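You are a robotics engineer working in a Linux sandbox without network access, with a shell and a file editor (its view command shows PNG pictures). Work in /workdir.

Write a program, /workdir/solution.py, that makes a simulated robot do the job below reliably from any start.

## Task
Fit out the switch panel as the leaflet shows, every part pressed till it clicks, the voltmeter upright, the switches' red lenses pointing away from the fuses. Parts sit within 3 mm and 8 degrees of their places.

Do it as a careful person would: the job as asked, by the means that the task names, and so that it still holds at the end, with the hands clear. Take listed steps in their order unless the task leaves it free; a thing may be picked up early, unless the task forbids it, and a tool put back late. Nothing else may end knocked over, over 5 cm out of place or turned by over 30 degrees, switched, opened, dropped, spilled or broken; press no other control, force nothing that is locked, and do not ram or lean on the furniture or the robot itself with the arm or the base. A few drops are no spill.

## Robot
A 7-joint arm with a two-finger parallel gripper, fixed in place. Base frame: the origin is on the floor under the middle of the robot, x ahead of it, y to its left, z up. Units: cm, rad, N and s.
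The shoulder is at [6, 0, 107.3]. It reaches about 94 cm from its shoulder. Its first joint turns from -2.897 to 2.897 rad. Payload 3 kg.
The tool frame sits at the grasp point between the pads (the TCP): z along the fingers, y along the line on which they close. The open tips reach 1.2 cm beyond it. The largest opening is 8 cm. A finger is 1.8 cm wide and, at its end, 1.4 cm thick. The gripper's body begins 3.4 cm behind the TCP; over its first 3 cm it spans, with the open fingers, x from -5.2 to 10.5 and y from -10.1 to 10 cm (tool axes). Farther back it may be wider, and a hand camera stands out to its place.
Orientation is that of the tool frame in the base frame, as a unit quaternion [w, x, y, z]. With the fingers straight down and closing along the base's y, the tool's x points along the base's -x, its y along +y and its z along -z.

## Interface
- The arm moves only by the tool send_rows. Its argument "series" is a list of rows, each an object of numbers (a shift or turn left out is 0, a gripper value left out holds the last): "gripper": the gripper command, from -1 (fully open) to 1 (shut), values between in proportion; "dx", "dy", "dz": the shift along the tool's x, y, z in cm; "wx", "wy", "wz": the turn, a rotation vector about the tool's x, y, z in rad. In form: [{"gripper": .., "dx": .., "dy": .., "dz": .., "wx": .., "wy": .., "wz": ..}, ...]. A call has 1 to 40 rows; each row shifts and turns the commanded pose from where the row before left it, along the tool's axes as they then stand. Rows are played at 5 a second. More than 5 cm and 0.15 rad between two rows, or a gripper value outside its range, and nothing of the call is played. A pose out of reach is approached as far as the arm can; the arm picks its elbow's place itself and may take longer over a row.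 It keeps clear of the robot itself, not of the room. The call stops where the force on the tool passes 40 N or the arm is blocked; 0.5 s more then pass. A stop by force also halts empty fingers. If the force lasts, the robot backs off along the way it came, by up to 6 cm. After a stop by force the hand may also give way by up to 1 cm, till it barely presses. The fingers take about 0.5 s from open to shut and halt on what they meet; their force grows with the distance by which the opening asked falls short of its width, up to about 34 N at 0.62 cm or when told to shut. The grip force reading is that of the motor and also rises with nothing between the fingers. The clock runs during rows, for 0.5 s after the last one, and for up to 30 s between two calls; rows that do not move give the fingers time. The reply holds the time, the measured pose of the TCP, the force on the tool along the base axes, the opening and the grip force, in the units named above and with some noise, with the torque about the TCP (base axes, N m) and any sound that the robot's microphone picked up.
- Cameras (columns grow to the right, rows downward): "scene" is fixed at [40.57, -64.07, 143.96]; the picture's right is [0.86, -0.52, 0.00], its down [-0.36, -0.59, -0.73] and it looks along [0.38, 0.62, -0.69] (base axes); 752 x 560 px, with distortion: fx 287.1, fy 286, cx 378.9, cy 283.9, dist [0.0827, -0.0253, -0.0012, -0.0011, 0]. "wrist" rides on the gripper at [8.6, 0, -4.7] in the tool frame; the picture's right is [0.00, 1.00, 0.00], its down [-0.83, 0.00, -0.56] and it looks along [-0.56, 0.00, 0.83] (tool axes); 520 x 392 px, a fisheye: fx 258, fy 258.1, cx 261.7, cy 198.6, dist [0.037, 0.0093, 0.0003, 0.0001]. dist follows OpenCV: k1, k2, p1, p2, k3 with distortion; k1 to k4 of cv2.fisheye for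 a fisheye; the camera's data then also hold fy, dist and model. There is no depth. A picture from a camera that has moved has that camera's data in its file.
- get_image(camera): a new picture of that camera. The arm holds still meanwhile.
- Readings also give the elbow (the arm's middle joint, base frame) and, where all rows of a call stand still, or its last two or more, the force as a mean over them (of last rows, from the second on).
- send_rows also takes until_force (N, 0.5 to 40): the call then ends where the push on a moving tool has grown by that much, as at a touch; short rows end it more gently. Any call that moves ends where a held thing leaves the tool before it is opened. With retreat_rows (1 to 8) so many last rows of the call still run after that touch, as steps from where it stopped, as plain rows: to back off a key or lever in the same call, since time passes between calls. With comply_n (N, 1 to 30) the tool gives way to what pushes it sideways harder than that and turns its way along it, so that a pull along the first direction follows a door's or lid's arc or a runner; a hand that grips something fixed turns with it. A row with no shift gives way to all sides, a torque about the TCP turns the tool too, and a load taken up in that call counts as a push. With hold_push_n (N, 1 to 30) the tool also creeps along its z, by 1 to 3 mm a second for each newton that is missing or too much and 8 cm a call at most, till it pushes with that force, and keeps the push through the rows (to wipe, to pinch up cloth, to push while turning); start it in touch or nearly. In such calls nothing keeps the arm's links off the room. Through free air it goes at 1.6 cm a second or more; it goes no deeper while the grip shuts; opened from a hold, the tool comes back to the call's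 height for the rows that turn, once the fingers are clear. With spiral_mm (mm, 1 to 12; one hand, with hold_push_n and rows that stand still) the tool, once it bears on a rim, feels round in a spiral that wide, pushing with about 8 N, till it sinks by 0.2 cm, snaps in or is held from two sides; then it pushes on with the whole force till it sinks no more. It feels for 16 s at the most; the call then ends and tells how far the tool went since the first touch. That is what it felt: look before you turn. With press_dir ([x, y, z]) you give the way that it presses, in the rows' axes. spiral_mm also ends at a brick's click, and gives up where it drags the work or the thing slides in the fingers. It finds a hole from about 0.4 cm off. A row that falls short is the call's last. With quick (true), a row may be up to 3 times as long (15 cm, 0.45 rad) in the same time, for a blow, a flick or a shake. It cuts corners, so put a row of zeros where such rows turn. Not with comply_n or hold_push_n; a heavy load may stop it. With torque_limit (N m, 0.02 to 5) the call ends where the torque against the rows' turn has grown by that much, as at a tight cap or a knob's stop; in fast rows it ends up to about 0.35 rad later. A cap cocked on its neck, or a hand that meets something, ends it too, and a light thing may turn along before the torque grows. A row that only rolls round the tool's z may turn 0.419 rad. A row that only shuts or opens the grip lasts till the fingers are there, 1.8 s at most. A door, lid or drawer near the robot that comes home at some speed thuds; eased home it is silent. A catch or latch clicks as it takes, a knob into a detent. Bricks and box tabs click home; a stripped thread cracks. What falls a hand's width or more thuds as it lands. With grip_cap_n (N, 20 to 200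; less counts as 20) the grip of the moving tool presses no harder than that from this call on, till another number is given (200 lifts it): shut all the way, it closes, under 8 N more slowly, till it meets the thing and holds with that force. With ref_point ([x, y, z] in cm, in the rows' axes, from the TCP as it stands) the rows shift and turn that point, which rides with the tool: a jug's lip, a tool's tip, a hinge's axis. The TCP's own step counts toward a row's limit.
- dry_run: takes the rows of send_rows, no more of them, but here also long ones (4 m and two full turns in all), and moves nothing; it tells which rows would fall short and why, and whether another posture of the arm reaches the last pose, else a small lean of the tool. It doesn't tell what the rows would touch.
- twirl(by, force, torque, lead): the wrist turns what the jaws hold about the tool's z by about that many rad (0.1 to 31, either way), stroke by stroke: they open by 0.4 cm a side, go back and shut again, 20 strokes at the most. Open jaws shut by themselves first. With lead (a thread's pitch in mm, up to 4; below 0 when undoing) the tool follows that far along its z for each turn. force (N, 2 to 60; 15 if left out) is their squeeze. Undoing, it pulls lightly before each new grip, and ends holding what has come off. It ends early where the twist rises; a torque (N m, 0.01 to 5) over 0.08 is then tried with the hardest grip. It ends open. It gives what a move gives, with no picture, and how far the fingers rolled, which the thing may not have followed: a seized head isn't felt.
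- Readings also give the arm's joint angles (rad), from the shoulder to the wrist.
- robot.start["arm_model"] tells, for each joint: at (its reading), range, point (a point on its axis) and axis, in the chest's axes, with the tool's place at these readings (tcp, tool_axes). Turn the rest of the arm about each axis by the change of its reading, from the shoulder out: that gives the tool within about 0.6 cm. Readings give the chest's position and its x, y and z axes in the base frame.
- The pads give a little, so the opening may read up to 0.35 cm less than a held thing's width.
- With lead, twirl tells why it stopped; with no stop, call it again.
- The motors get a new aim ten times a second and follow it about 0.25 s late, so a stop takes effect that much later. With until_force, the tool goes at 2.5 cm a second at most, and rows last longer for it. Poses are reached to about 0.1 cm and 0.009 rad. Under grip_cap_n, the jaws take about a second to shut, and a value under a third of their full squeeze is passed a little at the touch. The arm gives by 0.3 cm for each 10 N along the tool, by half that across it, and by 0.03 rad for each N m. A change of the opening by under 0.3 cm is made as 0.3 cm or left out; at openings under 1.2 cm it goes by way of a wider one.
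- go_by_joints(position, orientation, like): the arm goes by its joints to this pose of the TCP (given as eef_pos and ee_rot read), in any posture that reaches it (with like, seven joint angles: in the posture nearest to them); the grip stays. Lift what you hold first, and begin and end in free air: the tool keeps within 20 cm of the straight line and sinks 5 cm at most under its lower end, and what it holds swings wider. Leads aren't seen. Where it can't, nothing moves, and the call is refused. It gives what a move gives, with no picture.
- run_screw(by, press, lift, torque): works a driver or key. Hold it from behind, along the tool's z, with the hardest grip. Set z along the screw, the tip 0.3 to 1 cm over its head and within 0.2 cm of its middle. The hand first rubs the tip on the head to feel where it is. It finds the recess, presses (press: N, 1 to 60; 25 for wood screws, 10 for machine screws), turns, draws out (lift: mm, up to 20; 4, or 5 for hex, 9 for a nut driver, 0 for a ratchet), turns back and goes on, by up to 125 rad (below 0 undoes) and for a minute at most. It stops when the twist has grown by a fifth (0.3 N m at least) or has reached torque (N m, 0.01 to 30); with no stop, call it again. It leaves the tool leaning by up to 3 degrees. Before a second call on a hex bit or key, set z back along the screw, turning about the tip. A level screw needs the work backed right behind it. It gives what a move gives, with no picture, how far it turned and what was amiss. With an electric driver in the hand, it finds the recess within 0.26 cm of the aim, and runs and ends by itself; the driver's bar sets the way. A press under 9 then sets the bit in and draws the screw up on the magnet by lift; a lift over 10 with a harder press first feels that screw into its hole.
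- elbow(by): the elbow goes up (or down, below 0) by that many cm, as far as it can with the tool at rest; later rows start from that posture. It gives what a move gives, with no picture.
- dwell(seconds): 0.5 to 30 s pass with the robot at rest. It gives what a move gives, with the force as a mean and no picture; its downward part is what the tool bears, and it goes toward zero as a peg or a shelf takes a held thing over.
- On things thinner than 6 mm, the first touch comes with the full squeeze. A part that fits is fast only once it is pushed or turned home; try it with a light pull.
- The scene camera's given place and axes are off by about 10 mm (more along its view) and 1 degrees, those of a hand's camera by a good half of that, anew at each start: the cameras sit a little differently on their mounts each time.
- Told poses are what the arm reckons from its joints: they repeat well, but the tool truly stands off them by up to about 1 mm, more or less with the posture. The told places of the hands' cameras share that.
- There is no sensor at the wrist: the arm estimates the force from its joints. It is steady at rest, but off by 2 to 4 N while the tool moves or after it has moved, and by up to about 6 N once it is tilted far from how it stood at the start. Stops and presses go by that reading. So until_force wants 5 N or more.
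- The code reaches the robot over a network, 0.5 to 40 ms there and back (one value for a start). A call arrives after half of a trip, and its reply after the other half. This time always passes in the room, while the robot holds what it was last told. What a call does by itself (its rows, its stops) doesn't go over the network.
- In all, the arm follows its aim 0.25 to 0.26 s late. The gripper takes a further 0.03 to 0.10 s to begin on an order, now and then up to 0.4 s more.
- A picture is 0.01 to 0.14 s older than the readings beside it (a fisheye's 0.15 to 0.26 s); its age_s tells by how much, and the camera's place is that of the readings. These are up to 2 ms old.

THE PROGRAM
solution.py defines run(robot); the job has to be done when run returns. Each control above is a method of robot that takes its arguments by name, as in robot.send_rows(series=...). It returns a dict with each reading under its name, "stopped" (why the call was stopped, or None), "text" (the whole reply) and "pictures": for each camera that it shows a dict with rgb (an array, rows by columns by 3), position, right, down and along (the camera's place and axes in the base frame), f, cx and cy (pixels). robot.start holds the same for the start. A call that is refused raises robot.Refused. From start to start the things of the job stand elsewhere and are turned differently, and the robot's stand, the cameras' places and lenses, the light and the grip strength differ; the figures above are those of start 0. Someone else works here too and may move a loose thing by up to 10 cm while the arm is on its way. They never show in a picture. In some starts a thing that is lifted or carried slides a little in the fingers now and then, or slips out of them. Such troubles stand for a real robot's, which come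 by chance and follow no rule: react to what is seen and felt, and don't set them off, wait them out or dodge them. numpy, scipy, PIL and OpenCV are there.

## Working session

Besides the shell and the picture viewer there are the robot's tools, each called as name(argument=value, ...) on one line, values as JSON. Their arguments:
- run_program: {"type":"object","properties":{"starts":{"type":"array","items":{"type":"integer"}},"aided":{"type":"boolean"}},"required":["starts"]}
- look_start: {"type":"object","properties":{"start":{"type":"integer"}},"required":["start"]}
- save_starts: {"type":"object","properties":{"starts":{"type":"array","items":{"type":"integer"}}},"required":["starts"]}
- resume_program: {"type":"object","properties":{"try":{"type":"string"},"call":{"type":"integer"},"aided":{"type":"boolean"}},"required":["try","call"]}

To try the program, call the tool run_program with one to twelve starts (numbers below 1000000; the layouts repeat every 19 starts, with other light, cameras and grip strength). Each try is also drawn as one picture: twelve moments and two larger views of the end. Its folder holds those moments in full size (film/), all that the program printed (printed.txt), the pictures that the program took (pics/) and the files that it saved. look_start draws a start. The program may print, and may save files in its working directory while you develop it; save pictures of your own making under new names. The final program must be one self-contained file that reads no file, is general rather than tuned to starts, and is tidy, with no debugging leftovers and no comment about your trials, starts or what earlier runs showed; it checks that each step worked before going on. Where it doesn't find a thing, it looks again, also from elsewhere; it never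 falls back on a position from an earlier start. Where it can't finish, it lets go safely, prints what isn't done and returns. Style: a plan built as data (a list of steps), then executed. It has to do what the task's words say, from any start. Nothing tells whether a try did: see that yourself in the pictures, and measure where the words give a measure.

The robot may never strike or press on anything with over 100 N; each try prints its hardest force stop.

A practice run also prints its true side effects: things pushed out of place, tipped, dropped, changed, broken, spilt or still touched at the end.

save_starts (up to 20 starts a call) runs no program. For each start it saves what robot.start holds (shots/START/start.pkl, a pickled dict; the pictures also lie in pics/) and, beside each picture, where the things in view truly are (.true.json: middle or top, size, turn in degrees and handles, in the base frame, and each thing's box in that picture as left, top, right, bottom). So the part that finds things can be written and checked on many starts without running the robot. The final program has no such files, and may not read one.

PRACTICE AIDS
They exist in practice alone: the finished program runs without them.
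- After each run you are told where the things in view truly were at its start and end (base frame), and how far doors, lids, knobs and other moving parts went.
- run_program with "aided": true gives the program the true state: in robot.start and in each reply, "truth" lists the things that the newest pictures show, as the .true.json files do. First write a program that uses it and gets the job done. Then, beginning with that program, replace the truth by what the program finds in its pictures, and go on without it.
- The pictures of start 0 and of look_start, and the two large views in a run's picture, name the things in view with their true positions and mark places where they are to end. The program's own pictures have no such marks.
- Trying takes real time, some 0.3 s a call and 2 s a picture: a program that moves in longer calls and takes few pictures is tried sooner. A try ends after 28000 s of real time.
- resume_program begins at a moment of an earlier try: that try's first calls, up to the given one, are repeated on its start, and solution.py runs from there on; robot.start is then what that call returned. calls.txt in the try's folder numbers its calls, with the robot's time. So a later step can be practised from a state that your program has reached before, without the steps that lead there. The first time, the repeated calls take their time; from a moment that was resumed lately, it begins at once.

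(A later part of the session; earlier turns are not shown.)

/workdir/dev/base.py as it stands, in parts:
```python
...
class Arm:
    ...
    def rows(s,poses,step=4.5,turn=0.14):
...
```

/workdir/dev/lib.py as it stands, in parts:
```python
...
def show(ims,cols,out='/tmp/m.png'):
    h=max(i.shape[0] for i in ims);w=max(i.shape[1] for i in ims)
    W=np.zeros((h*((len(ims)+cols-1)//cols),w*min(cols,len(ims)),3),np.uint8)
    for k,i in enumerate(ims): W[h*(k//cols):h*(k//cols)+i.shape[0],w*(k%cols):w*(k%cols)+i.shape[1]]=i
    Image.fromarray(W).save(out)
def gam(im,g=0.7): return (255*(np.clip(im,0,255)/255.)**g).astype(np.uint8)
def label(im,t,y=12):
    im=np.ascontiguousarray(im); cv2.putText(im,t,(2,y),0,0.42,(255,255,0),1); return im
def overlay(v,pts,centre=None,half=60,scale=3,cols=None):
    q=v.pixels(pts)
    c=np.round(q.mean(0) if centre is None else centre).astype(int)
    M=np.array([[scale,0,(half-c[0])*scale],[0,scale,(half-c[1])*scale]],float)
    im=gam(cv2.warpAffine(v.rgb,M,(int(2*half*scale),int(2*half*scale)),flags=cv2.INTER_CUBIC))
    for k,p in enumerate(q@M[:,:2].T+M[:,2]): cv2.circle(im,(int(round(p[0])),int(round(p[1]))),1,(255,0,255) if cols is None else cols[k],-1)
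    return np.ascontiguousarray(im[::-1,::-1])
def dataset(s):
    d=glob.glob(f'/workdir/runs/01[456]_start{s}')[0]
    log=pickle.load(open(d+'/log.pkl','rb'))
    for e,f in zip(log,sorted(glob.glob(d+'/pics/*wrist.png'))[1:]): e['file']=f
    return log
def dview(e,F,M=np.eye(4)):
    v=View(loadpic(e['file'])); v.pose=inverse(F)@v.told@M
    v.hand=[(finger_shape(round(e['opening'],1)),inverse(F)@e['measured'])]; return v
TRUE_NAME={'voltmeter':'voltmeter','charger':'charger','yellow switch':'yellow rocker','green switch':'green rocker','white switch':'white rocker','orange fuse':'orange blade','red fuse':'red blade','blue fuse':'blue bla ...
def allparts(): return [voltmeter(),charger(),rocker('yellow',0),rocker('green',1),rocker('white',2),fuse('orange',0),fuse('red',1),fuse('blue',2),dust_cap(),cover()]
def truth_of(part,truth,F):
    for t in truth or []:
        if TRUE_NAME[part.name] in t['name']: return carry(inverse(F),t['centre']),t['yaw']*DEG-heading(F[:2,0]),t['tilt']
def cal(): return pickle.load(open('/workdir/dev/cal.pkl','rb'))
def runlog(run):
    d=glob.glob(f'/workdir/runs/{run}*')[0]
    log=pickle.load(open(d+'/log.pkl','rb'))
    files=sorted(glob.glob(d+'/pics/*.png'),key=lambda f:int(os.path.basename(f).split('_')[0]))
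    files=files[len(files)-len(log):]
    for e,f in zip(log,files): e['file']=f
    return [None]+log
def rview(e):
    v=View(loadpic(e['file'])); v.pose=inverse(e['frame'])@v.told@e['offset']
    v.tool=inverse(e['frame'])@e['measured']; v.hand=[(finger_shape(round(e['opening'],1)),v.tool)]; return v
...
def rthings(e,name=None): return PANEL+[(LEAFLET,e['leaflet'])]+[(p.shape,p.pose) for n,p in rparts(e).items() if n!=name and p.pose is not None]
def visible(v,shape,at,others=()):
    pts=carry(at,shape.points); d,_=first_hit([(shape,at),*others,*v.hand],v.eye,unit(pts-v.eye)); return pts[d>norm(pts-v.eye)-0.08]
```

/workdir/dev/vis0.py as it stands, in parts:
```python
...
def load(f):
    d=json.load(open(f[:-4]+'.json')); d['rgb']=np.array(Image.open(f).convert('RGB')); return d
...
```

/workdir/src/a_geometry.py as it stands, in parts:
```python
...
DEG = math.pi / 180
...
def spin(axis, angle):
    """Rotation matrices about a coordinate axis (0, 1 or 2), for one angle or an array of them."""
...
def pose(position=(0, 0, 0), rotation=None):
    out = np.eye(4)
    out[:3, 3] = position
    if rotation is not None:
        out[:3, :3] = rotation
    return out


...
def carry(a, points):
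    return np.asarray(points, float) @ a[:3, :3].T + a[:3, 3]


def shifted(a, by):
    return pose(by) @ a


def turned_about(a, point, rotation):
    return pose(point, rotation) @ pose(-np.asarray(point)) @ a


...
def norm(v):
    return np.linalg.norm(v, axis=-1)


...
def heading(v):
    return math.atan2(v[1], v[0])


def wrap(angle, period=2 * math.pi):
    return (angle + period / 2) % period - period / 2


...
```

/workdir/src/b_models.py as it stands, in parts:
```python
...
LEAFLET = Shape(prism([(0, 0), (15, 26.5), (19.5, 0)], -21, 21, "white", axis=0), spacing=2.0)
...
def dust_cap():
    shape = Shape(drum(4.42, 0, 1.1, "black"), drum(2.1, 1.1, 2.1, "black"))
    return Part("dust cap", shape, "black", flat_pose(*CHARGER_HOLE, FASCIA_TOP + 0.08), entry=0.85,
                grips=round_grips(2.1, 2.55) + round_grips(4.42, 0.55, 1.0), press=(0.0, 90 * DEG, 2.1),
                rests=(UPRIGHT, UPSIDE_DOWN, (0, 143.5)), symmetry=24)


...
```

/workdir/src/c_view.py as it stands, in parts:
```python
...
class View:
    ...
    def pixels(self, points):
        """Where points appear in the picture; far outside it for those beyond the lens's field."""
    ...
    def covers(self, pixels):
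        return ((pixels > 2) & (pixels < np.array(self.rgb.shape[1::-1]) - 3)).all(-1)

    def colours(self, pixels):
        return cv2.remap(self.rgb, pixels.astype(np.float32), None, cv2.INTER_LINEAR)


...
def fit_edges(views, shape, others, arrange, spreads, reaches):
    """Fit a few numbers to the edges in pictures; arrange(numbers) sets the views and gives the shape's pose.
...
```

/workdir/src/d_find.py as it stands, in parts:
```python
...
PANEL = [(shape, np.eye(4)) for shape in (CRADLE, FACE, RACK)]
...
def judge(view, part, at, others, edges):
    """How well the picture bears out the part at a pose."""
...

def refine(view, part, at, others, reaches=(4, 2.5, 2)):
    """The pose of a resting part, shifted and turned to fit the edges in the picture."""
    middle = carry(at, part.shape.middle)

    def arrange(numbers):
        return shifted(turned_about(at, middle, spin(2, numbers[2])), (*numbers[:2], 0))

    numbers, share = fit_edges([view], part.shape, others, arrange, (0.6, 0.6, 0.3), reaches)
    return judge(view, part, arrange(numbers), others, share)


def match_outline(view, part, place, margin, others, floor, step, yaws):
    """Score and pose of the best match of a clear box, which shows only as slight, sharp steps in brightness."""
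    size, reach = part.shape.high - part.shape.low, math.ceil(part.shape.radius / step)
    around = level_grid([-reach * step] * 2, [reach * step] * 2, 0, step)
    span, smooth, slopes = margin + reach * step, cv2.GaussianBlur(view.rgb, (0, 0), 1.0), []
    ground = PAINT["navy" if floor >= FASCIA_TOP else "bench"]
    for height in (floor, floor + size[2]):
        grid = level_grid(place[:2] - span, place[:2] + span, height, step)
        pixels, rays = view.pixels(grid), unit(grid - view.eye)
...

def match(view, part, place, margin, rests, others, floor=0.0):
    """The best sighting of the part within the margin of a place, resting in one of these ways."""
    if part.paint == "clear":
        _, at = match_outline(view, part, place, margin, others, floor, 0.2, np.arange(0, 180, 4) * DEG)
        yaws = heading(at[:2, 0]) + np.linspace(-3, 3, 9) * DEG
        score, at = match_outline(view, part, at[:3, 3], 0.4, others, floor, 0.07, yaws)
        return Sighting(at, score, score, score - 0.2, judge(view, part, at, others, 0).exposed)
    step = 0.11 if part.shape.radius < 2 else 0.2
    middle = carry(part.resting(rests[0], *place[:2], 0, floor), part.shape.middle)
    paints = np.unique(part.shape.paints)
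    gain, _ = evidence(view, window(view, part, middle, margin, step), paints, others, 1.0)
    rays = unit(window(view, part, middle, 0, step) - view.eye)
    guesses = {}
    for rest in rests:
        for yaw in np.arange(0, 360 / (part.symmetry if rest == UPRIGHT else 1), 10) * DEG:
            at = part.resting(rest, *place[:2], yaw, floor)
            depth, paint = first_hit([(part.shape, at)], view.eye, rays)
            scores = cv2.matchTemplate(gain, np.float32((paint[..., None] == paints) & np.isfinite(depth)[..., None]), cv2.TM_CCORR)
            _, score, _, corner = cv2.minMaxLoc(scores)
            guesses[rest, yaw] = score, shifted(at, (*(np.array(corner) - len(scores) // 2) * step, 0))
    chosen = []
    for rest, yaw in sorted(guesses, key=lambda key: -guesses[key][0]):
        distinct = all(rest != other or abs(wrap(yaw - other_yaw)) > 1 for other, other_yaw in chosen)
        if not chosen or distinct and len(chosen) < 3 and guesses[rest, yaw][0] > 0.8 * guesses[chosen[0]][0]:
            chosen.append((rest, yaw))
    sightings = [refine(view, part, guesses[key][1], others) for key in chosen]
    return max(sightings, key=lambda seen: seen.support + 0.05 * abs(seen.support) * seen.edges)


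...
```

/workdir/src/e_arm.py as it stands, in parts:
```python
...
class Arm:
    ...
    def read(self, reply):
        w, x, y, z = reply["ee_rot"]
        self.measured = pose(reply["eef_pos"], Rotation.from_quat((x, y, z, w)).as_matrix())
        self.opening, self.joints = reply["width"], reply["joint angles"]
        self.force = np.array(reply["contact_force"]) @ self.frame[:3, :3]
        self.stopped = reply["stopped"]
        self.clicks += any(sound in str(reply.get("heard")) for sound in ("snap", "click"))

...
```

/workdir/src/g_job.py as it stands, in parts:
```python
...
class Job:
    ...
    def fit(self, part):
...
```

View /workdir/start0/pics/000_scene.png

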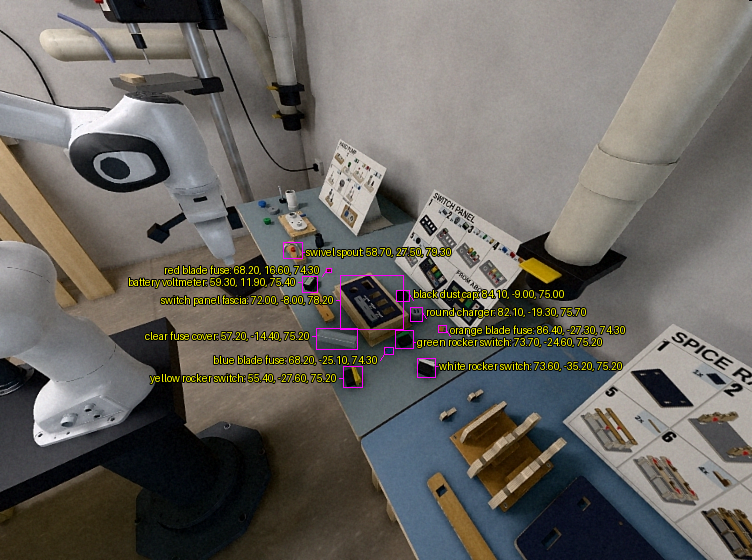

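```bash
cd /workdir; grep -v '^   [0-9]' runs/017*/trace.txt | cut -c1-200 | sed -n '171,300p' | grep -v '^# peck'; cat dev/evalplan.py dev/evalsearch.py; cat dev/e10.py
```

```text
> approach blue fuse
# plan blue fuse stage w1.82 o3.22 rough False merit 4.3 pick [-261.82  -10.  ] place [-45. -10.] at [24.32 -9.32  0.2 ] hold [0.   1.18 1.91]
# spot blue fuse 
      [sup 2.8 col 0.76 edge 0.89 exp 1.00] [ 3.78 13.13  0.24] yaw -171.5 true-est [-0.07 -0.03  0.1 ] tyaw 189 tilt 87
> pick blue fuse
> bring blue fuse
> put_down blue fuse
> approach blue fuse
# plan blue fuse final w1.82 o3.22 rough False merit 2.3 pick [-45. -50.] place [90.  37.3] at [ 7.2  -3.4   4.82] hold [-0.    1.3   1.91]
# spot blue fuse 
      [sup 2.8 col 0.93 edge 0.88 exp 1.00] [25.08 -9.87  0.24] yaw 44.8 true-est [-0.14  0.08  0.1 ] tyaw 45 tilt 87
> pick blue fuse
> bring blue fuse
# hold blue fuse 
      [ 7.1  -3.46  8.76] yaw -180.0 true-est [-0.12  0.02  0.09] tyaw 180 tilt 2 
      [ 7.1  -3.43  8.77] yaw -180.0 true-est [-0.12 -0.02  0.07] tyaw 180 tilt 2 [-0.02  0.01 -0.01] 0.49
> insert blue fuse
# pushed 0.24 0
> press blue fuse
# touch 0.39
# pressed -0.04
# seated blue fuse 
      [sup 2.0 col 0.72 edge 0.00 exp 1.00] [ 7.2  -3.4   5.38] yaw 0.0 true-est [-0.01  0.02  0.06] tyaw 180 tilt 0 
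      [sup 1.9 col 0.70 edge 0.93 exp 1.00] [ 7.22 -3.32  5.38] yaw -0.9 true-est [-0.04 -0.06  0.06] tyaw 180 tilt 0
> approach red fuse
# plan red fuse final w1.82 o3.22 rough False merit 1.5 pick [-157.7  -45. ] place [90.  42.3] at [ 3.2  -3.4   4.82] hold [0.   1.33 1.91]
# spot red fuse 
      [sup 2.7 col 0.89 edge 0.92 exp 1.00] [-22.51   3.69   0.24] yaw -68.4 true-est [-0.15  0.12  0.1 ] tyaw -69 tilt 87
> pick red fuse
> bring red fuse
> recover
> bring red fuse
> put_down red fuse
> approach red fuse
# plan red fuse final w1.82 o3.22 rough False merit 1.5 pick [-158.38  -45.  ] place [90.  42.3] at [ 3.2  -3.4   4.82] hold [0.   1.33 1.91]
# spot red fuse 
      [sup 2.8 col 0.91 edge 0.88 exp 1.00] [-22.51   3.68   0.24] yaw -70.7 true-est [-0.01  0.14  0.1 ] tyaw -71 tilt 87
> pick red fuse
> bring red fuse
> recover
> bring red fuse
> put_down red fuse
> approach red fuse
# plan red fuse final w1.82 o3.22 rough False merit 1.5 pick [-160.67  -45.  ] place [90.  42.3] at [ 3.2  -3.4   4.82] hold [0.   1.33 1.91]
# spot red fuse 
      [sup 2.7 col 0.91 edge 0.94 exp 1.00] [-22.56   3.61   0.24] yaw -70.7 true-est [-0.02  0.13  0.1 ] tyaw -71 tilt 87
> pick red fuse
> bring red fuse
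# hold red fuse 
      [ 3.17 -3.48  8.78] yaw 179.8 true-est [-0.15  0.17 -0.03] tyaw 180 tilt 1 
      [ 3.17 -3.4   8.76] yaw 179.8 true-est [-0.15  0.09 -0.01] tyaw 180 tilt 1 [-0.01  0.08 -0.03] 0.55
> insert red fuse
# pushed 0.68 0
> press red fuse
# touch -0.33
# pressed -1.22
# seated red fuse 
      [sup -3.1 col -0.96 edge 0.00 exp 1.00] [ 3.2  -3.4   5.38] yaw 0.0 true-est [-0.12  2.57 -0.14] tyaw 180 tilt 180 
      [sup -3.1 col -0.96 edge 0.00 exp 1.00] [ 3.2  -3.4   5.38] yaw 0.0 true-est [-0.12  2.57 -0.14] tyaw 180 tilt 180
> approach orange fuse
# plan orange fuse final w1.82 o3.22 rough False merit 2.3 pick [-147.12  -50.  ] place [90.  37.3] at [-0.8  -3.4   4.82] hold [0.   1.3  1.91]
# spot orange fuse 
      [sup 2.7 col 0.91 edge 0.83 exp 1.00] [-17.75   7.1    0.24] yaw -56.2 true-est [-0.1  -0.03  0.1 ] tyaw -56 tilt 87
> pick orange fuse
> bring orange fuse
# hold orange fuse 
      [-0.82 -3.39  8.79] yaw -179.9 true-est [-0.12 -0.06  0.05] tyaw 181 tilt 1 
      [-0.82 -3.46  8.79] yaw -179.9 true-est [-0.12  0.01  0.06] tyaw 181 tilt 1 [ 0.05 -0.04 -0.  ] 0.47
> insert orange fuse
# pushed 0.11 1
# seated orange fuse 
      [sup 6.7 col 0.68 edge 0.00 exp 1.00] [-0.8  -3.4   5.38] yaw 0.0 true-est [-0.07  0.02  0.16] tyaw 181 tilt 3 
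      [sup 7.1 col 0.77 edge 0.96 exp 1.00] [-0.77 -3.08  5.38] yaw -0.2 true-est [-0.11 -0.3   0.16] tyaw 181 tilt 3
> approach dust cap
# plan dust cap final w2.10 o3.50 rough False merit 4.3 pick [-91.44   0.  ] place [-90.   0.] at [-6.4  -2.5   4.38] hold [0.   0.   2.55]
# spot dust cap 
      [sup 8.8 col 0.51 edge 0.38 exp 1.00] [-25.69  -4.08   1.05] yaw -1.3 true-est [-0.29 -0.66 -0.01] tyaw 70 tilt 0
> pick dust cap
> bring dust cap
# hold dust cap 
      [-6.41 -2.51  8.41] yaw 0.1 true-est [-0.12 -0.59  0.03] tyaw 71 tilt 1 
      [-6.42 -2.98  8.54] yaw 0.1 true-est [-0.12 -0.12 -0.09] tyaw 71 tilt 1 [-0.45 -0.13 -0.01] 0.68
> insert dust cap
> recover
> bring dust cap
> put_down dust cap
> approach dust cap
# plan dust cap final w2.10 o3.50 rough False merit 4.3 pick [-91.26   0.  ] place [-90.   0.] at [-6.4  -2.5   4.38] hold [0.   0.   2.55]
# spot dust cap 
      [sup 9.2 col 0.53 edge 0.52 exp 1.00] [-25.58  -4.     1.05] yaw -5.2 true-est [-0.25 -0.75 -0.01] tyaw 73 tilt 0
> pick dust cap
> bring dust cap
# hold dust cap 
      [-6.39 -2.39  8.36] yaw 0.3 true-est [-0.14 -0.71  0.08] tyaw 78 tilt 0 
      [-6.39 -2.77  8.54] yaw 0.4 true-est [-0.14 -0.33 -0.1 ] tyaw 78 tilt 0 [-0.28 -0.18 -0.06] 0.48
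> insert dust cap
exec(open('/workdir/dev/lib.py').read())
C=cal()
ORDER=['charger','voltmeter','white switch','green switch','yellow switch','blue fuse','red fuse','orange fuse','dust cap','fuse cover']
class FA(Arm):
    def __init__(s,F): s.frame=F
def one(s):
    found=pickle.load(open('/workdir/dev/found%d.pkl'%s,'rb')); arm=FA(C[s][0])
    parts={p.name:p for p in allparts()}
    for n,p in parts.items(): p.pose=found[n]
    out='%d'%s;t0=time.time()
    for n in ORDER:
        p=parts[n]
        room=Room([*CRADLE.solids,FACE.solids[-1],*RACK.solids,*KEEP_OUT,moved(LEAFLET.solids[0],found['leaflet'])]+[moved(x,q.pose) for q in parts.values() if q is not p for x in q.shape.solids])
        out+=' '+n[:3]+':'
        for k in range(4):
            m=Planner(arm,room,p).next_move()
            if not m: out+='NONE%s'%p.middle.round(1); break
            out+='%.1f'%m.merit+'R'*m.grip.rough+('' if m.final else '>'); p.pose=m.goal
            if m.final: break
        p.pose=p.seat
    return out+' [%.0fs]'%(time.time()-t0)
import multiprocessing as mp
cv2.setNumThreads(1)
with mp.Pool(2) as P:
    for o in P.imap(one,range(19)): print(o,flush=True)
exec(open('/workdir/dev/lib.py').read())
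C=cal()
KO=Shape(*KEEP_OUT)
def one(s):
    L=dataset(s);F,M=C[s];views=[dview(e,F,M) for e in L[5:11]];t0=time.time()
    lf=find_leaflet(views);tl=[t for e in L for t in e['truth'] if t['name']=='leaflet'][0]
    c=carry(inverse(F),tl['centre']);out='%d leaflet %s %.0f'%(s,(carry(lf,(0,9.65,13.3))-c)[:2].round(1),wrap(heading(lf[:2,0])+heading(F[:2,0])-tl['yaw']*DEG)/DEG)
    others=PANEL+[(LEAFLET,lf)]; found={'leaflet':lf}
    for p in allparts():
        r=search(views,p,others,lambda q:abs(q[0])<40 and -21<q[1]<36 and KO.gap(q[None])[0]>0 and LEAFLET.gap(carry(inverse(lf),q[None]))[0]>0.3,p.rests[:p.usual])
        T=[t for e in L[5:11] for t in [truth_of(p,e['truth'],F)] if t]
        if not r: out+='\n   %s NOT FOUND %s'%(p.name,T[-1][0] if T else None); continue
        b=r[0];mid=carry(b.pose,p.shape.middle);err=min(norm(mid[:2]-t[0][:2]) for t in T) if T else -1
        false=[x for x in r if norm(carry(x.pose,p.shape.middle)-mid)>2]
        if err>0.3 or err<0 or b.merit<1.4 or (false and false[0].merit>b.merit-0.35): out+='\n   %s err %.2f at %s col %.2f edge %.2f exp %.2f'%(p.name,err,mid.round(1),b.colour,b.edges,b.exposed)+''.join(' | false %s col %.2f edge %.2f'%(carry(x.pose,p.shape.middle).round(1),x.colour,x.edges) for x in false[:1])
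        others.append((p.shape,b.pose)); found[p.name]=b.pose
    pickle.dump(found,open('/workdir/dev/found%d.pkl'%s,'wb'))
    return out+'  [%.0fs]'%(time.time()-t0)
import multiprocessing as mp
cv2.setNumThreads(1)
with mp.Pool(2) as P:
    for o in P.imap(one,range(19)): print(o)
def run(robot):
    a=Arm(robot)
    def grip(lo):
        log('grip',a.grip(0)); assert a.o['width']>lo
    a.grip(4.5)
    R=tool(r(10)); g=np.array([80.2,16.9,76.55]); via(a,g+4*UP,R,86); truth(a,'cap'); fine(a,g,R); grip(1); truth(a,'cap')
    R=tool(0); g=np.array([69.5,3.4,82.3]); via(a,g,R,86); fine(a,g,R); truth(a,'cap')
    log('touch',shift(a,[0,0,-2],0.1,until_force=5)); truth(a,'cap')
    push(a,7); truth(a,'cap'); shift(a,[0,0,0.05*a.o['contact_force'][2]]); a.grip(4.5); shift(a,[0,0,4],1); truth(a,'cap')
    R=tool(r(3)); g=np.array([57.5,-16,76.3]); via(a,g+6*UP,R,86); truth(a,'cover');  via(a,g+6*UP-[4,-5,0],tool(r(-60)),84); truth(a,'cover'); via(a,g+2*UP,R,84); fine(a,g,R); grip(1); truth(a,'cover')
    R=tool(r(90)); g=np.array([68.6,-6.2,83.2]); via(a,g,R,86); fine(a,g,R); truth(a,'cover')
    log('touch',shift(a,[0,0,-3],0.1,until_force=5)); truth(a,'cover')
    push(a,7); truth(a,'cover'); shift(a,[0,0,0.05*a.o['contact_force'][2]]); a.grip(4.0); shift(a,[0,0,6],1); truth(a,'cover')
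    via(a,*cam_pose([72,-3,78],18,0,r(60)),90); truth(a,'cover')
```

```bash
cd /workdir; export OMP_NUM_THREADS=1 OPENBLAS_NUM_THREADS=1; cat > /tmp/leaf.py <<'E'
exec(open('/workdir/dev/lib.py').read())
C=cal()
print(type(C), list(C)[:3] if isinstance(C,dict) else len(C))
print(C[0] if not isinstance(C,dict) else C[list(C)[0]])
log=dataset(0); print(len(log), log[0].keys())
E
python /tmp/leaf.py; ls shots | head -30; ls shots/0 shots/0/pics
```

```text
<class 'dict'> [0, 1, 2]
(array([[ 0.   ,  1.   ,  0.   , 72.023],
       [-1.   ,  0.   ,  0.   , -8.083],
       [ 0.   ,  0.   ,  1.   , 74.013],
       [ 0.   ,  0.   ,  0.   ,  1.   ]]), array([[ 1.   , -0.01 , -0.003,  0.528],
       [ 0.01 ,  1.   ,  0.002, -0.232],
       [ 0.003, -0.002,  1.   ,  0.567],
       [ 0.   ,  0.   ,  0.   ,  1.   ]]))
22 dict_keys(['tag', 'measured', 'opening', 'truth', 'joints', 'frame', 'file'])
0
1
10
11
12
13
14
15
16
17
18
2
3
4
5
6
7
8
9
shots/0:
pics
start.pkl

shots/0/pics:
000_scene.json
000_scene.png
000_scene.true.json
000_wrist.json
000_wrist.png
000_wrist.true.json
```

```bash
cd /workdir; export OMP_NUM_THREADS=1 OPENBLAS_NUM_THREADS=1; cat > /tmp/leaf.py <<'E'
exec(open('/workdir/dev/lib.py').read())
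C=cal(); ims=[]
for s in range(19):
    F,M=C[s]; lf=pickle.load(open('/workdir/dev/found%d.pkl'%s,'rb'))['leaflet']
    u,v=np.meshgrid(np.linspace(-21,21,380),np.linspace(0.55,0,150))
    P=carry(lf,np.stack([u,15*v,26.5*v],-1))
    best=None
    for e in dataset(s)[1:]:
        vw=dview(e,F,M); q=vw.pixels(P); c=vw.covers(q).mean()
        if best is None or c>best[0]: best=c,vw.colours(q)
    ims.append(label(gam(best[1],0.9),str(s)))
show(ims,4)
E
python /tmp/leaf.py
```

```text
(no output)
```

View /tmp/m.png

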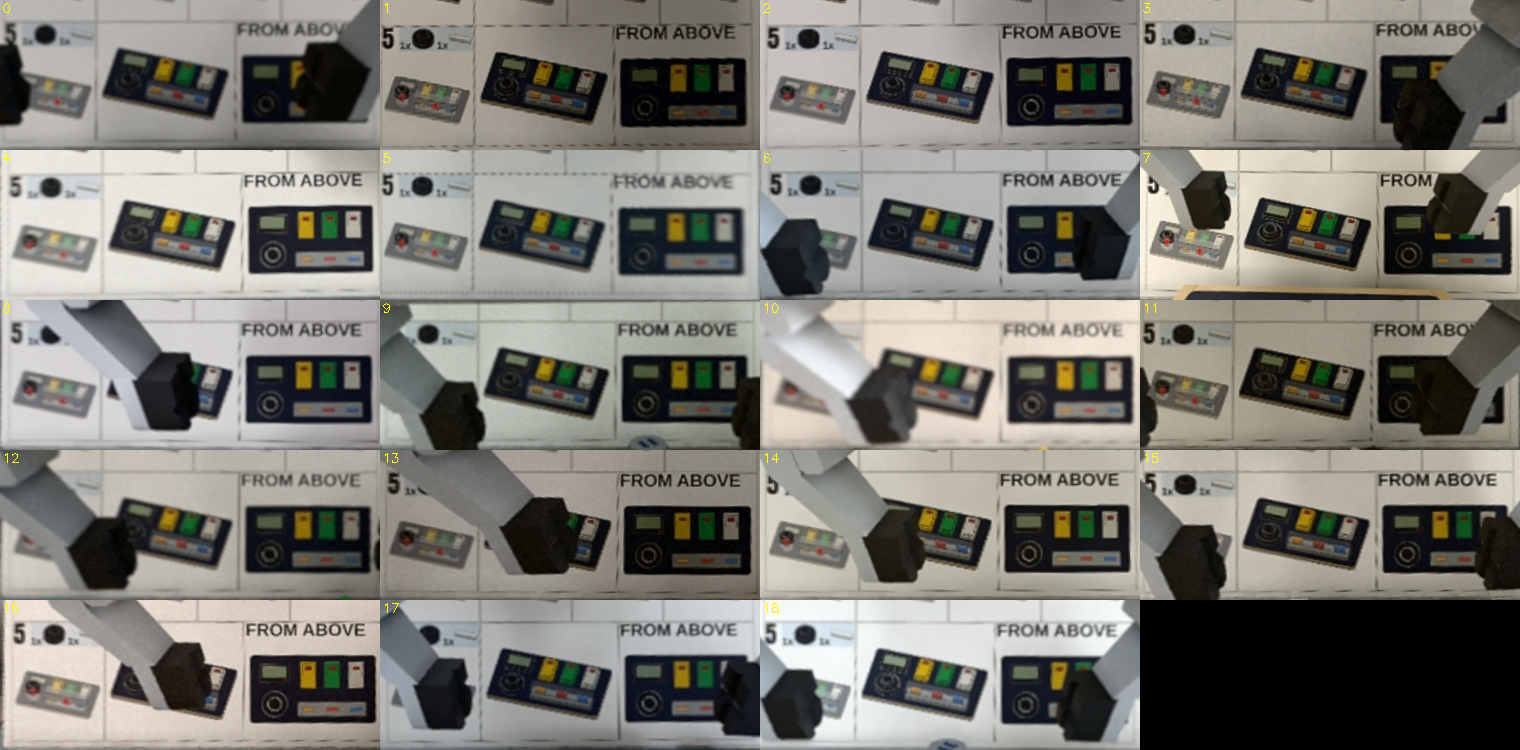

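```bash
cd /workdir; tail -40 solution.py; for r in 020 021; do cut -c1-260 runs/${r}*/printed.txt | head -24; done
```

```text
                self.put_down(part, move)
            else:
                self.release(move.opening)
                part.pose = None
        else:
            arm.shift(4 * Z)


def over_panel(place):
    return abs(place[0]) < FASCIA[0] / 2 + 1.5 and abs(place[1]) < FASCIA[1] / 2 + 1.5


def run(robot):
    parts = [charger(), voltmeter(), rocker("white", 2), rocker("green", 1), rocker("yellow", 0),
             fuse("blue", 2), fuse("red", 1), fuse("orange", 0), dust_cap(), cover()]
    plan = [("find the panel", Job.locate_panel), ("find the parts", Job.survey),
            *((f"fit the {part.name}", Job.fit, part) for part in parts), ("withdraw", Job.withdraw)]
    job = Job(robot, parts)
    for name, step, *arguments in plan:
        for _ in range(3):
            try:
                step(job, *arguments)
                break
            except Setback as setback:
                print(f"{name}: {setback}")
                job.recover()


FRAME=np.array([[0.7065918569800727, 0.7076213306913892, 0.0, 56.60994831740329], [-0.7076213306913892, 0.7065918569800728, 0.0, 31.070771240208312], [0.0, 0.0, 1.0, 73.95629882090464], [0.0, 0.0, 0.0, 1.0]])
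OFFSET=np.array([[0.9999666997483196, -0.00609751349532027, -0.005423995172230282, -0.030790498134842414], [0.006067345423595574, 0.9999661299509489, -0.005561139310668345, 0.20485157029368573], [0.005457720583243894, 0.005528044871043842, 0.9999698265477509, 0.9412350459381409], [0.0, 0.0, 0.0, 1.0]])
LEAF=np.array([[0.9945218953682733, -0.10452846326765347, 0.0, -1.2000000000001805], [0.10452846326765347, 0.9945218953682733, 0.0, 19.199999999999832], [0.0, 0.0, 1.0, 0.0], [0.0, 0.0, 0.0, 1.0]])
np.set_printoptions(precision=2,suppress=True,linewidth=200)
def run(robot):
    arm=Arm(robot); arm.frame=FRAME; p=fuse('red',1)
    goal=shifted(p.seat@pose((0,-1.33,1.91),tool_axes(90*DEG,42.3*DEG)),3.4*Z)
    print(np.array(arm.joints),posture_for(arm.measured).joints,posture_for(FRAME@goal).joints)
    path=arm.crossing(goal,10); print(len(path))
    for i in range(0,len(path),4):
        arm.follow([path[i]]); q=posture_for(FRAME@path[i])
        print(i,np.array(yaw_and_lean(path[i]))/DEG,'%.1f'%arm.error(path[i]),np.array(arm.joints),q and q.joints)
   true [-0.33  0.52  1.06] 4
[-0.18  0.27  1.17] [ 0.12 -0.22  0.42] [ 0.71  1.27 -0.3 ] [ 0.7 -0.9  1.8] 1003.8 stopped in row 3: it sank and bears again, or is held from two sides; the commanded pose is now the measured one None
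   true [0.03 0.02 0.36] 1
   true [0.03 0.02 0.46] 1
   true [0.03 0.02 0.46] 1
[ 0.74  0.84  0.4   1.81 -1.39  1.1  -0.66] [ 1.13  0.79 -0.04  1.83 -1.11  0.87 -0.73] [ 0.58  0.4  -0.07  2.22  2.36  0.28 -2.56]
38
0 [-158.58  -44.88] 0.1 [ 0.7   0.65  0.45  1.89 -1.29  1.13 -0.75] [ 1.15  0.59 -0.05  1.91 -1.04  0.91 -0.84]
4 [-131.71  -35.45] 0.1 [ 0.5   0.52  0.45  2.1  -1.5   0.65 -1.03] [ 1.    0.48 -0.09  2.11 -1.3   0.44 -1.09]
8 [-104.83  -26.03] 0.1 [ 0.3   0.52  0.47  2.16 -1.45  0.28 -1.63] [ 0.73  0.47  0.02  2.19 -1.18  0.11 -1.77]
12 [-77.96 -16.6 ] 0.1 [-0.05  0.63  0.76  2.19 -0.99  0.36 -2.65] [ 0.44  0.45  0.31  2.27 -0.31  0.17 -3.14]
16 [-51.09  -7.18] 0.0 [-0.24  0.73  0.96  2.13 -0.88  0.64 -3.32] [ 1.7   0.73 -0.97  2.11  1.07  0.77  1.71]
20 [-24.21   2.25] 0.1 [-0.43  1.04  1.24  2.04 -1.22  1.11 -3.64] [ 1.42  0.56 -0.7   2.11  0.53  0.66  1.57]
24 [ 2.66 11.67] 2.6 [-0.53  1.52  1.5   2.03 -1.59  1.54 -3.64] [ 1.01  0.43 -0.33  2.19 -0.13  0.52  1.57]
28 [29.53 21.1 ] 5.5 [-0.53  1.52  1.5   2.03 -1.59  1.54 -3.64] [ 0.77  0.39 -0.18  2.28 -0.74  0.32  1.57]
32 [56.41 30.52] 8.5 [-0.53  1.52  1.5   2.03 -1.59  1.54 -3.64] [ 1.29  0.58 -0.51  2.2   1.71 -0.07 -1.02]
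36 [83.28 39.94] 11.5 [-0.53  1.52  1.5   2.03 -1.59  1.54 -3.64] [ 1.09  0.46 -0.52  2.23  2.36  0.29 -2.28]
```

```bash
cd /workdir; awk '/> approach fuse cover/{f=1} f' runs/017*/trace.txt | cut -c1-170 | head -70
```

```text
> approach fuse cover
# plan fuse cover final w2.72 o4.12 rough False merit 3.1 pick [4.75 0.  ] place [0. 0.] at [ 3.2 -3.4  4.3] hold [0.  0.  2.8]
   1656 t1863 r38 [ 11.69 -12.22   8.95] F[-1.6 -0.6 -0.2] w3.02  
   1657 t1864 r2 [ 11.58 -12.33   7.31] F[-0.6 -1.1 -0.1] w3.02  
   1658 t1865 r3 [ 11.57 -12.33   7.31] F[-0.8 -1.1 -0.1] w8.00  
   1659 t1866 r2 [ 11.57 -12.33   7.31] F[-0.7 -1.1 -0.2] w8.00  
   1660 picture 56
# spot fuse cover 
      [sup 0.7 col 0.74 edge 0.54 exp 1.00] [ 11.87 -12.17   1.24] yaw 6.2 true-est [-0.15 -0.11  0.  ] tyaw 4 tilt 0
> pick fuse cover
   1661 t1868 r2 [ 11.94 -12.16   7.34] F[-1.1 -1.5 -1.4] w8.00  
   1662 t1870 r3 [ 11.94 -12.18   7.34] F[-1.1 -1.3 -1.2] w4.10  
   1663 t1872 r1 [ 11.85 -12.18   4.05] F[-0.6 -0.4  0.5] w4.10  
   1664 t1873 r3 [ 11.79 -12.13   2.77] F[-1.   0.3  1.6] w4.10  
   1665 t1874 r1 [ 11.9  -12.25   2.76] F[-1.6  0.4  0.6] w4.10  
   1666 t1874 r1 [ 11.92 -12.14   2.84] F[-0.6 -1.1 -0.5] w4.10  
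   1667 t1876 r3 [ 11.92 -12.14   2.84] F[-0.8 -0.8 -0.7] w2.70  
> bring fuse cover
   1668 t1877 r6 [ 3.16 -3.38 10.15] F[ 0.6 -0.8 -1.8] w2.70  
   1669 t1878 r2 [ 3.16 -3.41 10.15] F[ 0.7 -0.6 -1.3] w2.70  
   1670 picture 57
# hold fuse cover 
      [ 3.11 -3.4   8.55] yaw 0.2 true-est [-0.16  0.02 -0.01] tyaw -1 tilt 0 
      [ 3.31 -3.4   8.18] yaw 0.2 true-est [-0.37  0.02  0.36] tyaw -1 tilt 0 [-0.18  0.37 -0.02] 0.38
> insert fuse cover
   1671 t1879 r1 [ 3.26 -3.41  8.23] F[0.1 0.5 0.1] w2.70  
   1672 t1880 r1 [ 3.26 -3.42  8.36] F[-0.4 -0.8 -1.1] w2.70  
   1673 t1880 r1 [ 3.25 -3.41  8.23] F[-1.3 -0.6 -0.6] w2.70  
   1674 t1881 r1 [ 3.27 -3.43  8.35] F[-0.3 -0.7 -1.3] w2.70  
   1675 t1882 r8 [ 3.28 -3.36  7.94] F[-1.7  0.1  1.9] w2.70  stopped in row 4: the force on the tool changed by as much as was aske
   1676 t1884 r2 [ 3.28 -3.36  7.94] F[-1.7  0.3  1.4] w2.70  
   1677 t1885 r6 [ 3.31 -3.36  7.92] F[-0.8 -1.3  1.6] w2.70  stopped in row 3: the force on the tool changed by as much as was aske
   1678 t1886 r2 [ 3.3  -3.35  7.92] F[-0.4 -1.   0.8] w2.70  
   1679 t1887 r6 [ 3.26 -3.34  7.93] F[-1.9  0.2 -0.3] w2.70  stopped in row 3: the force on the tool changed by as much as was aske
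   1680 t1888 r2 [ 3.31 -3.36  7.91] F[-1.6  0.1 -0.1] w2.70  
   1681 t1889 r6 [ 3.31 -3.37  7.89] F[ 0.4 -0.6  0.5] w2.70  stopped in row 3: the force on the tool changed by as much as was aske
   1682 t1890 r2 [ 3.31 -3.37  7.89] F[ 0.1 -0.4 -0.1] w2.70  
   1683 t1891 r6 [ 3.32 -3.39  7.9 ] F[ 0.4 -0.4 -0.2] w2.70  stopped in row 3: the force on the tool changed by as much as was aske
   1684 t1892 r2 [ 3.32 -3.39  7.9 ] F[ 0.6 -0.4 -0.6] w2.70  
# peck 0 0 0.76
   1685 t1893 r1 [ 3.25 -3.4   8.6 ] F[-0.2  0.9 -2. ] w2.70  
   1686 t1893 r1 [ 3.43 -3.36  8.34] F[-1.6 -0.   0.3] w2.70  
   1687 t1894 r1 [ 3.43 -3.38  8.2 ] F[-1.3  0.4  0.2] w2.70  
   1688 t1895 r1 [ 3.3  -3.39  8.31] F[-0.6 -0.1 -1.2] w2.70  
   1689 t1896 r1 [ 3.45 -3.48  8.31] F[-1.4 -0.6 -0.7] w2.70  
   1690 t1897 r8 [ 3.4  -3.46  7.88] F[-0.7 -0.7  0.4] w2.70  stopped in row 5: the force on the tool changed by as much as was aske
   1691 t1898 r2 [ 3.41 -3.46  7.88] F[-0.5 -0.5 -0.2] w2.70  
   1692 t1899 r6 [ 3.41 -3.46  7.88] F[-1.9 -1.5  0.6] w2.70  stopped in row 3: the force on the tool changed by as much as was aske
   1693 t1900 r2 [ 3.41 -3.46  7.88] F[-1.  -1.  -0.1] w2.70  
   1694 t1901 r6 [ 3.4  -3.46  7.88] F[-1.  -0.   0.7] w2.70  stopped in row 3: the force on the tool changed by as much as was aske
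   1695 t1902 r2 [ 3.41 -3.46  7.88] F[-0.7  0.3 -0.1] w2.70  
   1696 t1903 r6 [ 3.4  -3.47  7.88] F[-1.3 -0.  -0.4] w2.70  stopped in row 3: the force on the tool changed by as much as was aske
   1697 t1904 r2 [ 3.41 -3.46  7.88] F[-1.2 -0.1  0.2] w2.70  
   1698 t1905 r6 [ 3.4  -3.46  7.88] F[-1.  -0.   0.2] w2.70  stopped in row 4: the force on the tool changed by as much as was aske
   1699 t1906 r2 [ 3.4  -3.46  7.88] F[-0.8  0.4 -0.3] w2.70  
# peck 0.15 0.00 0.74
   1700 t1907 r1 [ 3.42 -3.44  8.58] F[ 0.2 -0.9 -2. ] w2.70  
   1701 t1908 r1 [ 3.33 -3.29  8.28] F[ 1.1 -0.5 -1.3] w2.70  
   1702 t1908 r1 [ 3.31 -3.28  8.26] F[-0.6 -0.4 -0.6] w2.70  
   1703 t1910 r8 [ 3.31 -3.26  8.01] F[0.1 0.4 1.5] w2.70  stopped in row 4: the force on the tool changed by as much as was aske
   1704 t1911 r2 [ 3.31 -3.26  8.01] F[-0.1  0.3  1.2] w2.70  
   1705 t1912 r6 [ 3.36 -3.27  7.93] F[-1.1 -0.   0.7] w2.70  stopped in row 3: the force on the tool changed by as much as was aske
   1706 t1913 r2 [ 3.33 -3.28  7.96] F[-1.2 -0.4  0.5] w2.70  
   1707 t1914 r6 [ 3.37 -3.26  7.85] F[-1.  -0.4 -1. ] w2.70  stopped in row 4: the force on the tool changed by as much as was aske
   1708 t1915 r2 [ 3.33 -3.28  7.85] F[-1.2 -1.1 -0.1] w2.70  
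   1709 t1916 r6 [ 3.4  -3.35  7.79] F[-0.8 -1.5  0.1] w2.70  stopped in row 3: the force on the tool changed by as much as was aske
   1710 t1917 r2 [ 3.39 -3.33  7.79] F[-1.  -2.5  0.9] w2.70  
   1711 t1918 r5 [ 3.4  -3.34  7.78] F[-0.6 -0.6 -1.1] w2.70  stopped in row 3: the force on the tool changed by as much as was aske
   1712 t1919 r2 [ 3.4  -3.32  7.77] F[-0.1 -3.3 -0.5] w2.70  
# peck 0.08 0.13 0.63
```

```bash
cd /workdir; export OMP_NUM_THREADS=1 OPENBLAS_NUM_THREADS=1; cat > dev/evalclose.py <<'E'
exec(open('/workdir/dev/lib.py').read())
C=cal()
def one(s):
    L=dataset(s);F,M=C[s];found=pickle.load(open('/workdir/dev/found%d.pkl'%s,'rb'));rows=[]
    P={p.name:p for p in allparts()}
    for e in L[11:]:
        for n,p in P.items():
            if TRUE_NAME[n] in str(e['tag']):
                t=truth_of(p,e['truth'],F)
                if not t: continue
                v=dview(e,F,M);others=PANEL+[(LEAFLET,found['leaflet'])]+[(q.shape,found[m]) for m,q in P.items() if m!=n]
                t0=time.time()
                b=match(v,p,t[0]+(0.1,0.1,0),1.5,p.rests[:p.usual],others)
                mid=carry(b.pose,p.shape.middle)
                dy=wrap(heading(b.pose[:2,0])-t[1],2*math.pi/(p.symmetry if t[2]<20 else 1))/DEG
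                rows.append((s,n,(t[0]-mid)[:2],dy,t[2],b.colour,b.edges,time.time()-t0))
    return rows
import multiprocessing as mp
cv2.setNumThreads(1)
with mp.Pool(2) as P: R=[r for o in P.map(one,range(19)) for r in o]
for n in TRUE_NAME:
    rs=[r for r in R if r[1]==n]
    if not rs: continue
    print(n,len(rs),'err mean %.2f'%np.mean([norm(r[2]) for r in rs]),'edges min %.2f'%min(r[6] for r in rs),'t %.1f'%np.mean([r[7] for r in rs]),' '.join('[%d %.2f %.0f c%.2f e%.2f]'%(r[0],norm(r[2]),r[3],r[5],r[6]) for r in rs if norm(r[2])>0.25 or abs(r[3])>5 and n not in('dust cap',)))
E
python - <<'E'
exec(open('/workdir/dev/lib.py').read())
print([e['tag'] for e in dataset(3)])
E
python dev/evalclose.py
```

```text
['over', 'cal', 'cal', 'cal', 'cal', 'survey', 'survey', 'survey', 'survey', 'survey', 'survey', 'leaflet', 'voltmeter', 'charger', 'yellow rocker', 'green rocker', 'white rocker', 'orange blade', 'red blade', 'blue blade', 'dust cap', 'fuse cover']
voltmeter 19 err mean 0.09 edges min 0.85 t 0.2 
charger 19 err mean 0.20 edges min 0.32 t 0.2 [9 1.65 -27 c0.19 e0.32]
yellow switch 19 err mean 0.08 edges min 0.68 t 0.3 
green switch 19 err mean 0.08 edges min 0.71 t 0.3 
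white switch 18 err mean 0.08 edges min 0.66 t 0.3 [4 0.23 180 c0.66 e0.66]
orange fuse 19 err mean 0.16 edges min 0.51 t 0.2 [0 0.68 178 c0.74 e0.58] [15 0.78 176 c0.81 e0.51]
red fuse 19 err mean 0.09 edges min 0.55 t 0.2 [7 0.29 1 c0.60 e0.93] [8 0.14 6 c-0.17 e0.55]
blue fuse 19 err mean 0.10 edges min 0.62 t 0.2 
dust cap 19 err mean 0.08 edges min 0.76 t 0.1 
fuse cover 19 err mean 0.15 edges min 0.58 t 1.3 [5 0.25 0 c0.85 e0.65] [16 0.30 -1 c0.89 e0.69]
```

```bash
cd /workdir; export OMP_NUM_THREADS=1 OPENBLAS_NUM_THREADS=1; cat > /tmp/v.py <<'E'
exec(open('/workdir/dev/lib.py').read())
C=cal(); ims=[]
for s,n in [(9,'charger'),(4,'white switch'),(0,'orange fuse'),(15,'orange fuse'),(8,'red fuse'),(7,'red fuse')]:
    L=dataset(s);F,M=C[s];found=pickle.load(open('/workdir/dev/found%d.pkl'%s,'rb'))
    P={p.name:p for p in allparts()};p=P[n]
    e=[e for e in L[11:] if TRUE_NAME[n] in str(e['tag'])][0]
    t=truth_of(p,e['truth'],F)
    v=dview(e,F,M);others=PANEL+[(LEAFLET,found['leaflet'])]+[(q.shape,found[m]) for m,q in P.items() if m!=n]
    b=match(v,p,t[0]+(0.1,0.1,0),1.5,p.rests[:p.usual],others)
    h=70 if 'fuse' not in n else 35
    ims.append(label(overlay(v,visible(v,p.shape,b.pose),v.pixels(t[0]),h,175/h),f'{s} {n}'))
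log=runlog('017')
for i,e in enumerate(log):
    if e and e['poses']['dust cap'] is not None and e['poses']['orange fuse'][2,3]>4 and not e['held']:
        p=dust_cap(); v=rview(e); t=truth_of(p,e['truth'],e['frame'])
        if not t: continue
        b=match(v,p,t[0]+(0.1,0.1,0),1.5,p.rests[:1],rthings(e,'dust cap')); print(i,t[0]-carry(b.pose,p.shape.middle),b.edges)
        if len(ims)<8: ims.append(label(overlay(v,visible(v,p.shape,b.pose),v.pixels(t[0]),87.5,2),f'{i}'))
show(ims,4)
E
python /tmp/v.py
```

```text
49 [ 1.5    0.7   -0.006] 0.0
50 [-0.325 -0.825 -0.006] 0.41935483870967744
52 [-0.267 -0.801 -0.006] 0.5454545454545454
54 [-0.28  -0.391 -0.006] 0.40625
56 [ 1.5    1.5   -0.006] 0.0
58 [ 0.3    0.3   -0.006] 0.0
59 [-0.091 -0.055 -0.006] 0.9444444444444444
```

View /tmp/m.png

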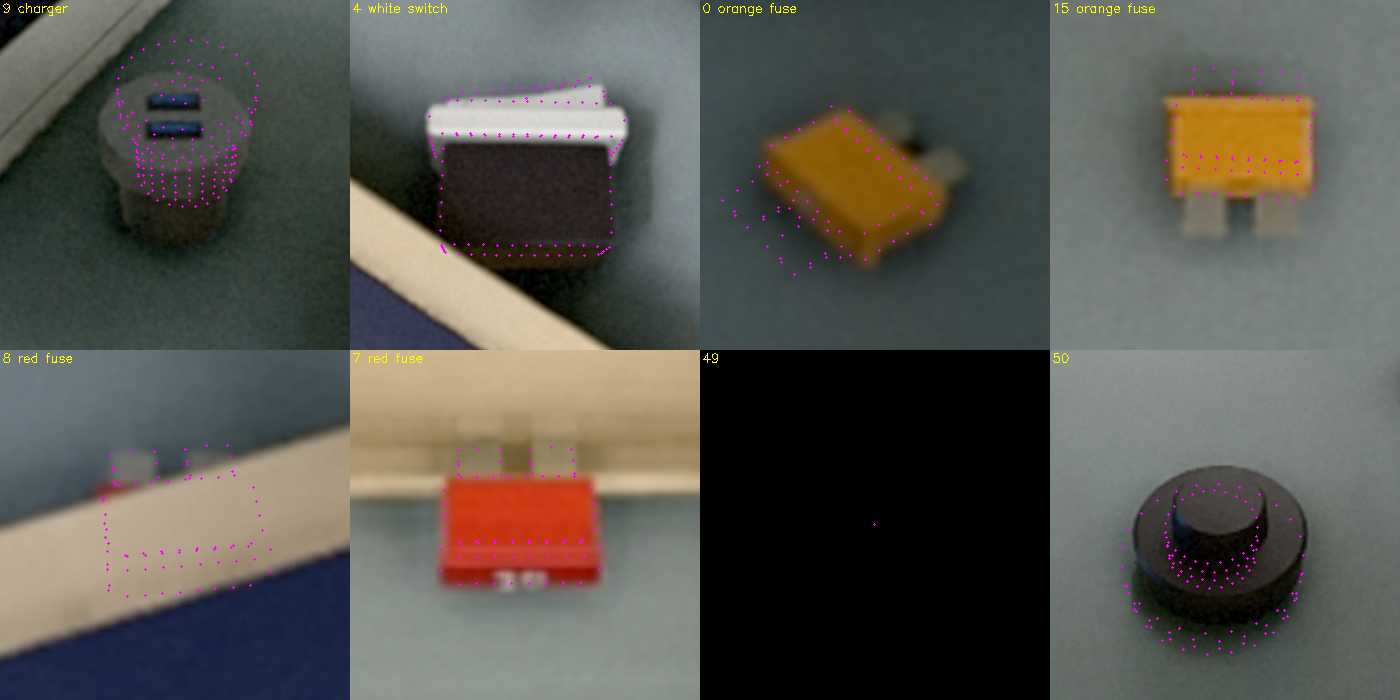

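```bash
cd /workdir; export OMP_NUM_THREADS=1 OPENBLAS_NUM_THREADS=1; python - <<'E'
import re
f='src/d_find.py'; s=open(f).read()
old=s[s.index('def refine('):s.index('def match_outline')]
new='''def refine(view, part, at, others):
    """The pose of a resting part, shifted and turned to fit the edges in the picture, both near and farther off."""
    middle = carry(at, part.shape.middle)

    def arrange(numbers):
        return shifted(turned_about(at, middle, spin(2, numbers[2])), (*numbers[:2], 0))

    far = max(0.4 * min(part.shape.radius, 2.5) * view.focal[0] / norm(middle - view.eye), 5)
    fits = [fit_edges([view], part.shape, others, arrange, (0.8, 0.8, 0.3), reaches)
            for reaches in ((4, 2.5, 2), np.round([far, 0.75 * far, 0.5 * far, 3, 2]))]
    numbers, share = max(fits, key=lambda fit: fit[1])
    return judge(view, part, arrange(numbers), others, share)


'''
s=s.replace(old,new)
s=s.replace('def match(view, part, place, margin, rests, others, floor=0.0):','def match(view, part, place, margin, rests, others, floor=0.0, expected=()):')
s=s.replace('''    """The best sighting of the part within the margin of a place, resting in one of these ways."""''','''    """The best sighting of the part within the margin of a place, resting in one of these ways or as expected."""''')
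s=s.replace('''    sightings = [refine(view, part, guesses[key][1], others) for key in chosen]
    return max(sightings, key=lambda seen: seen.support + 0.05 * abs(seen.support) * seen.edges)''','''    sightings = [refine(view, part, at, others) for at in [*expected, *(guesses[key][1] for key in chosen)]]
    most = max(0.1, *(seen.support for seen in sightings))
    return max(sightings, key=lambda seen: seen.support / most + seen.edges)''')
s=s.replace("guesses[rest, yaw][0] > 0.8 * guesses[chosen[0]][0]","guesses[rest, yaw][0] > 0.7 * guesses[chosen[0]][0]")
open(f,'w').write(s)
E
python dev/evalclose.py; python /tmp/v.py
```

```text
voltmeter 19 err mean 0.09 edges min 0.86 t 0.3 
charger 19 err mean 0.12 edges min 0.69 t 0.3 [3 0.27 -11 c0.56 e0.70]
yellow switch 19 err mean 0.08 edges min 0.68 t 0.4 
green switch 19 err mean 0.08 edges min 0.71 t 0.4 
white switch 18 err mean 0.08 edges min 0.66 t 0.4 [4 0.23 180 c0.66 e0.66]
orange fuse 19 err mean 0.10 edges min 0.76 t 0.2 
red fuse 19 err mean 0.09 edges min 0.57 t 0.2 [7 0.29 1 c0.60 e0.93] [8 0.14 6 c-0.13 e0.57]
blue fuse 19 err mean 0.10 edges min 0.62 t 0.2 
dust cap 19 err mean 0.09 edges min 0.76 t 0.1 
fuse cover 19 err mean 0.15 edges min 0.58 t 1.2 [5 0.25 0 c0.85 e0.65] [16 0.30 -1 c0.89 e0.69]
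49 [ 1.5    0.7   -0.006] 0.0
50 [-0.344 -0.92  -0.006] 0.5757575757575758
52 [-0.264 -0.808 -0.006] 0.5151515151515151
54 [-0.364 -0.739 -0.006] 0.4482758620689655
56 [ 1.5    1.5   -0.006] 0.0
58 [ 0.3    0.3   -0.006] 0.0
59 [-0.091 -0.055 -0.006] 0.9444444444444444
```

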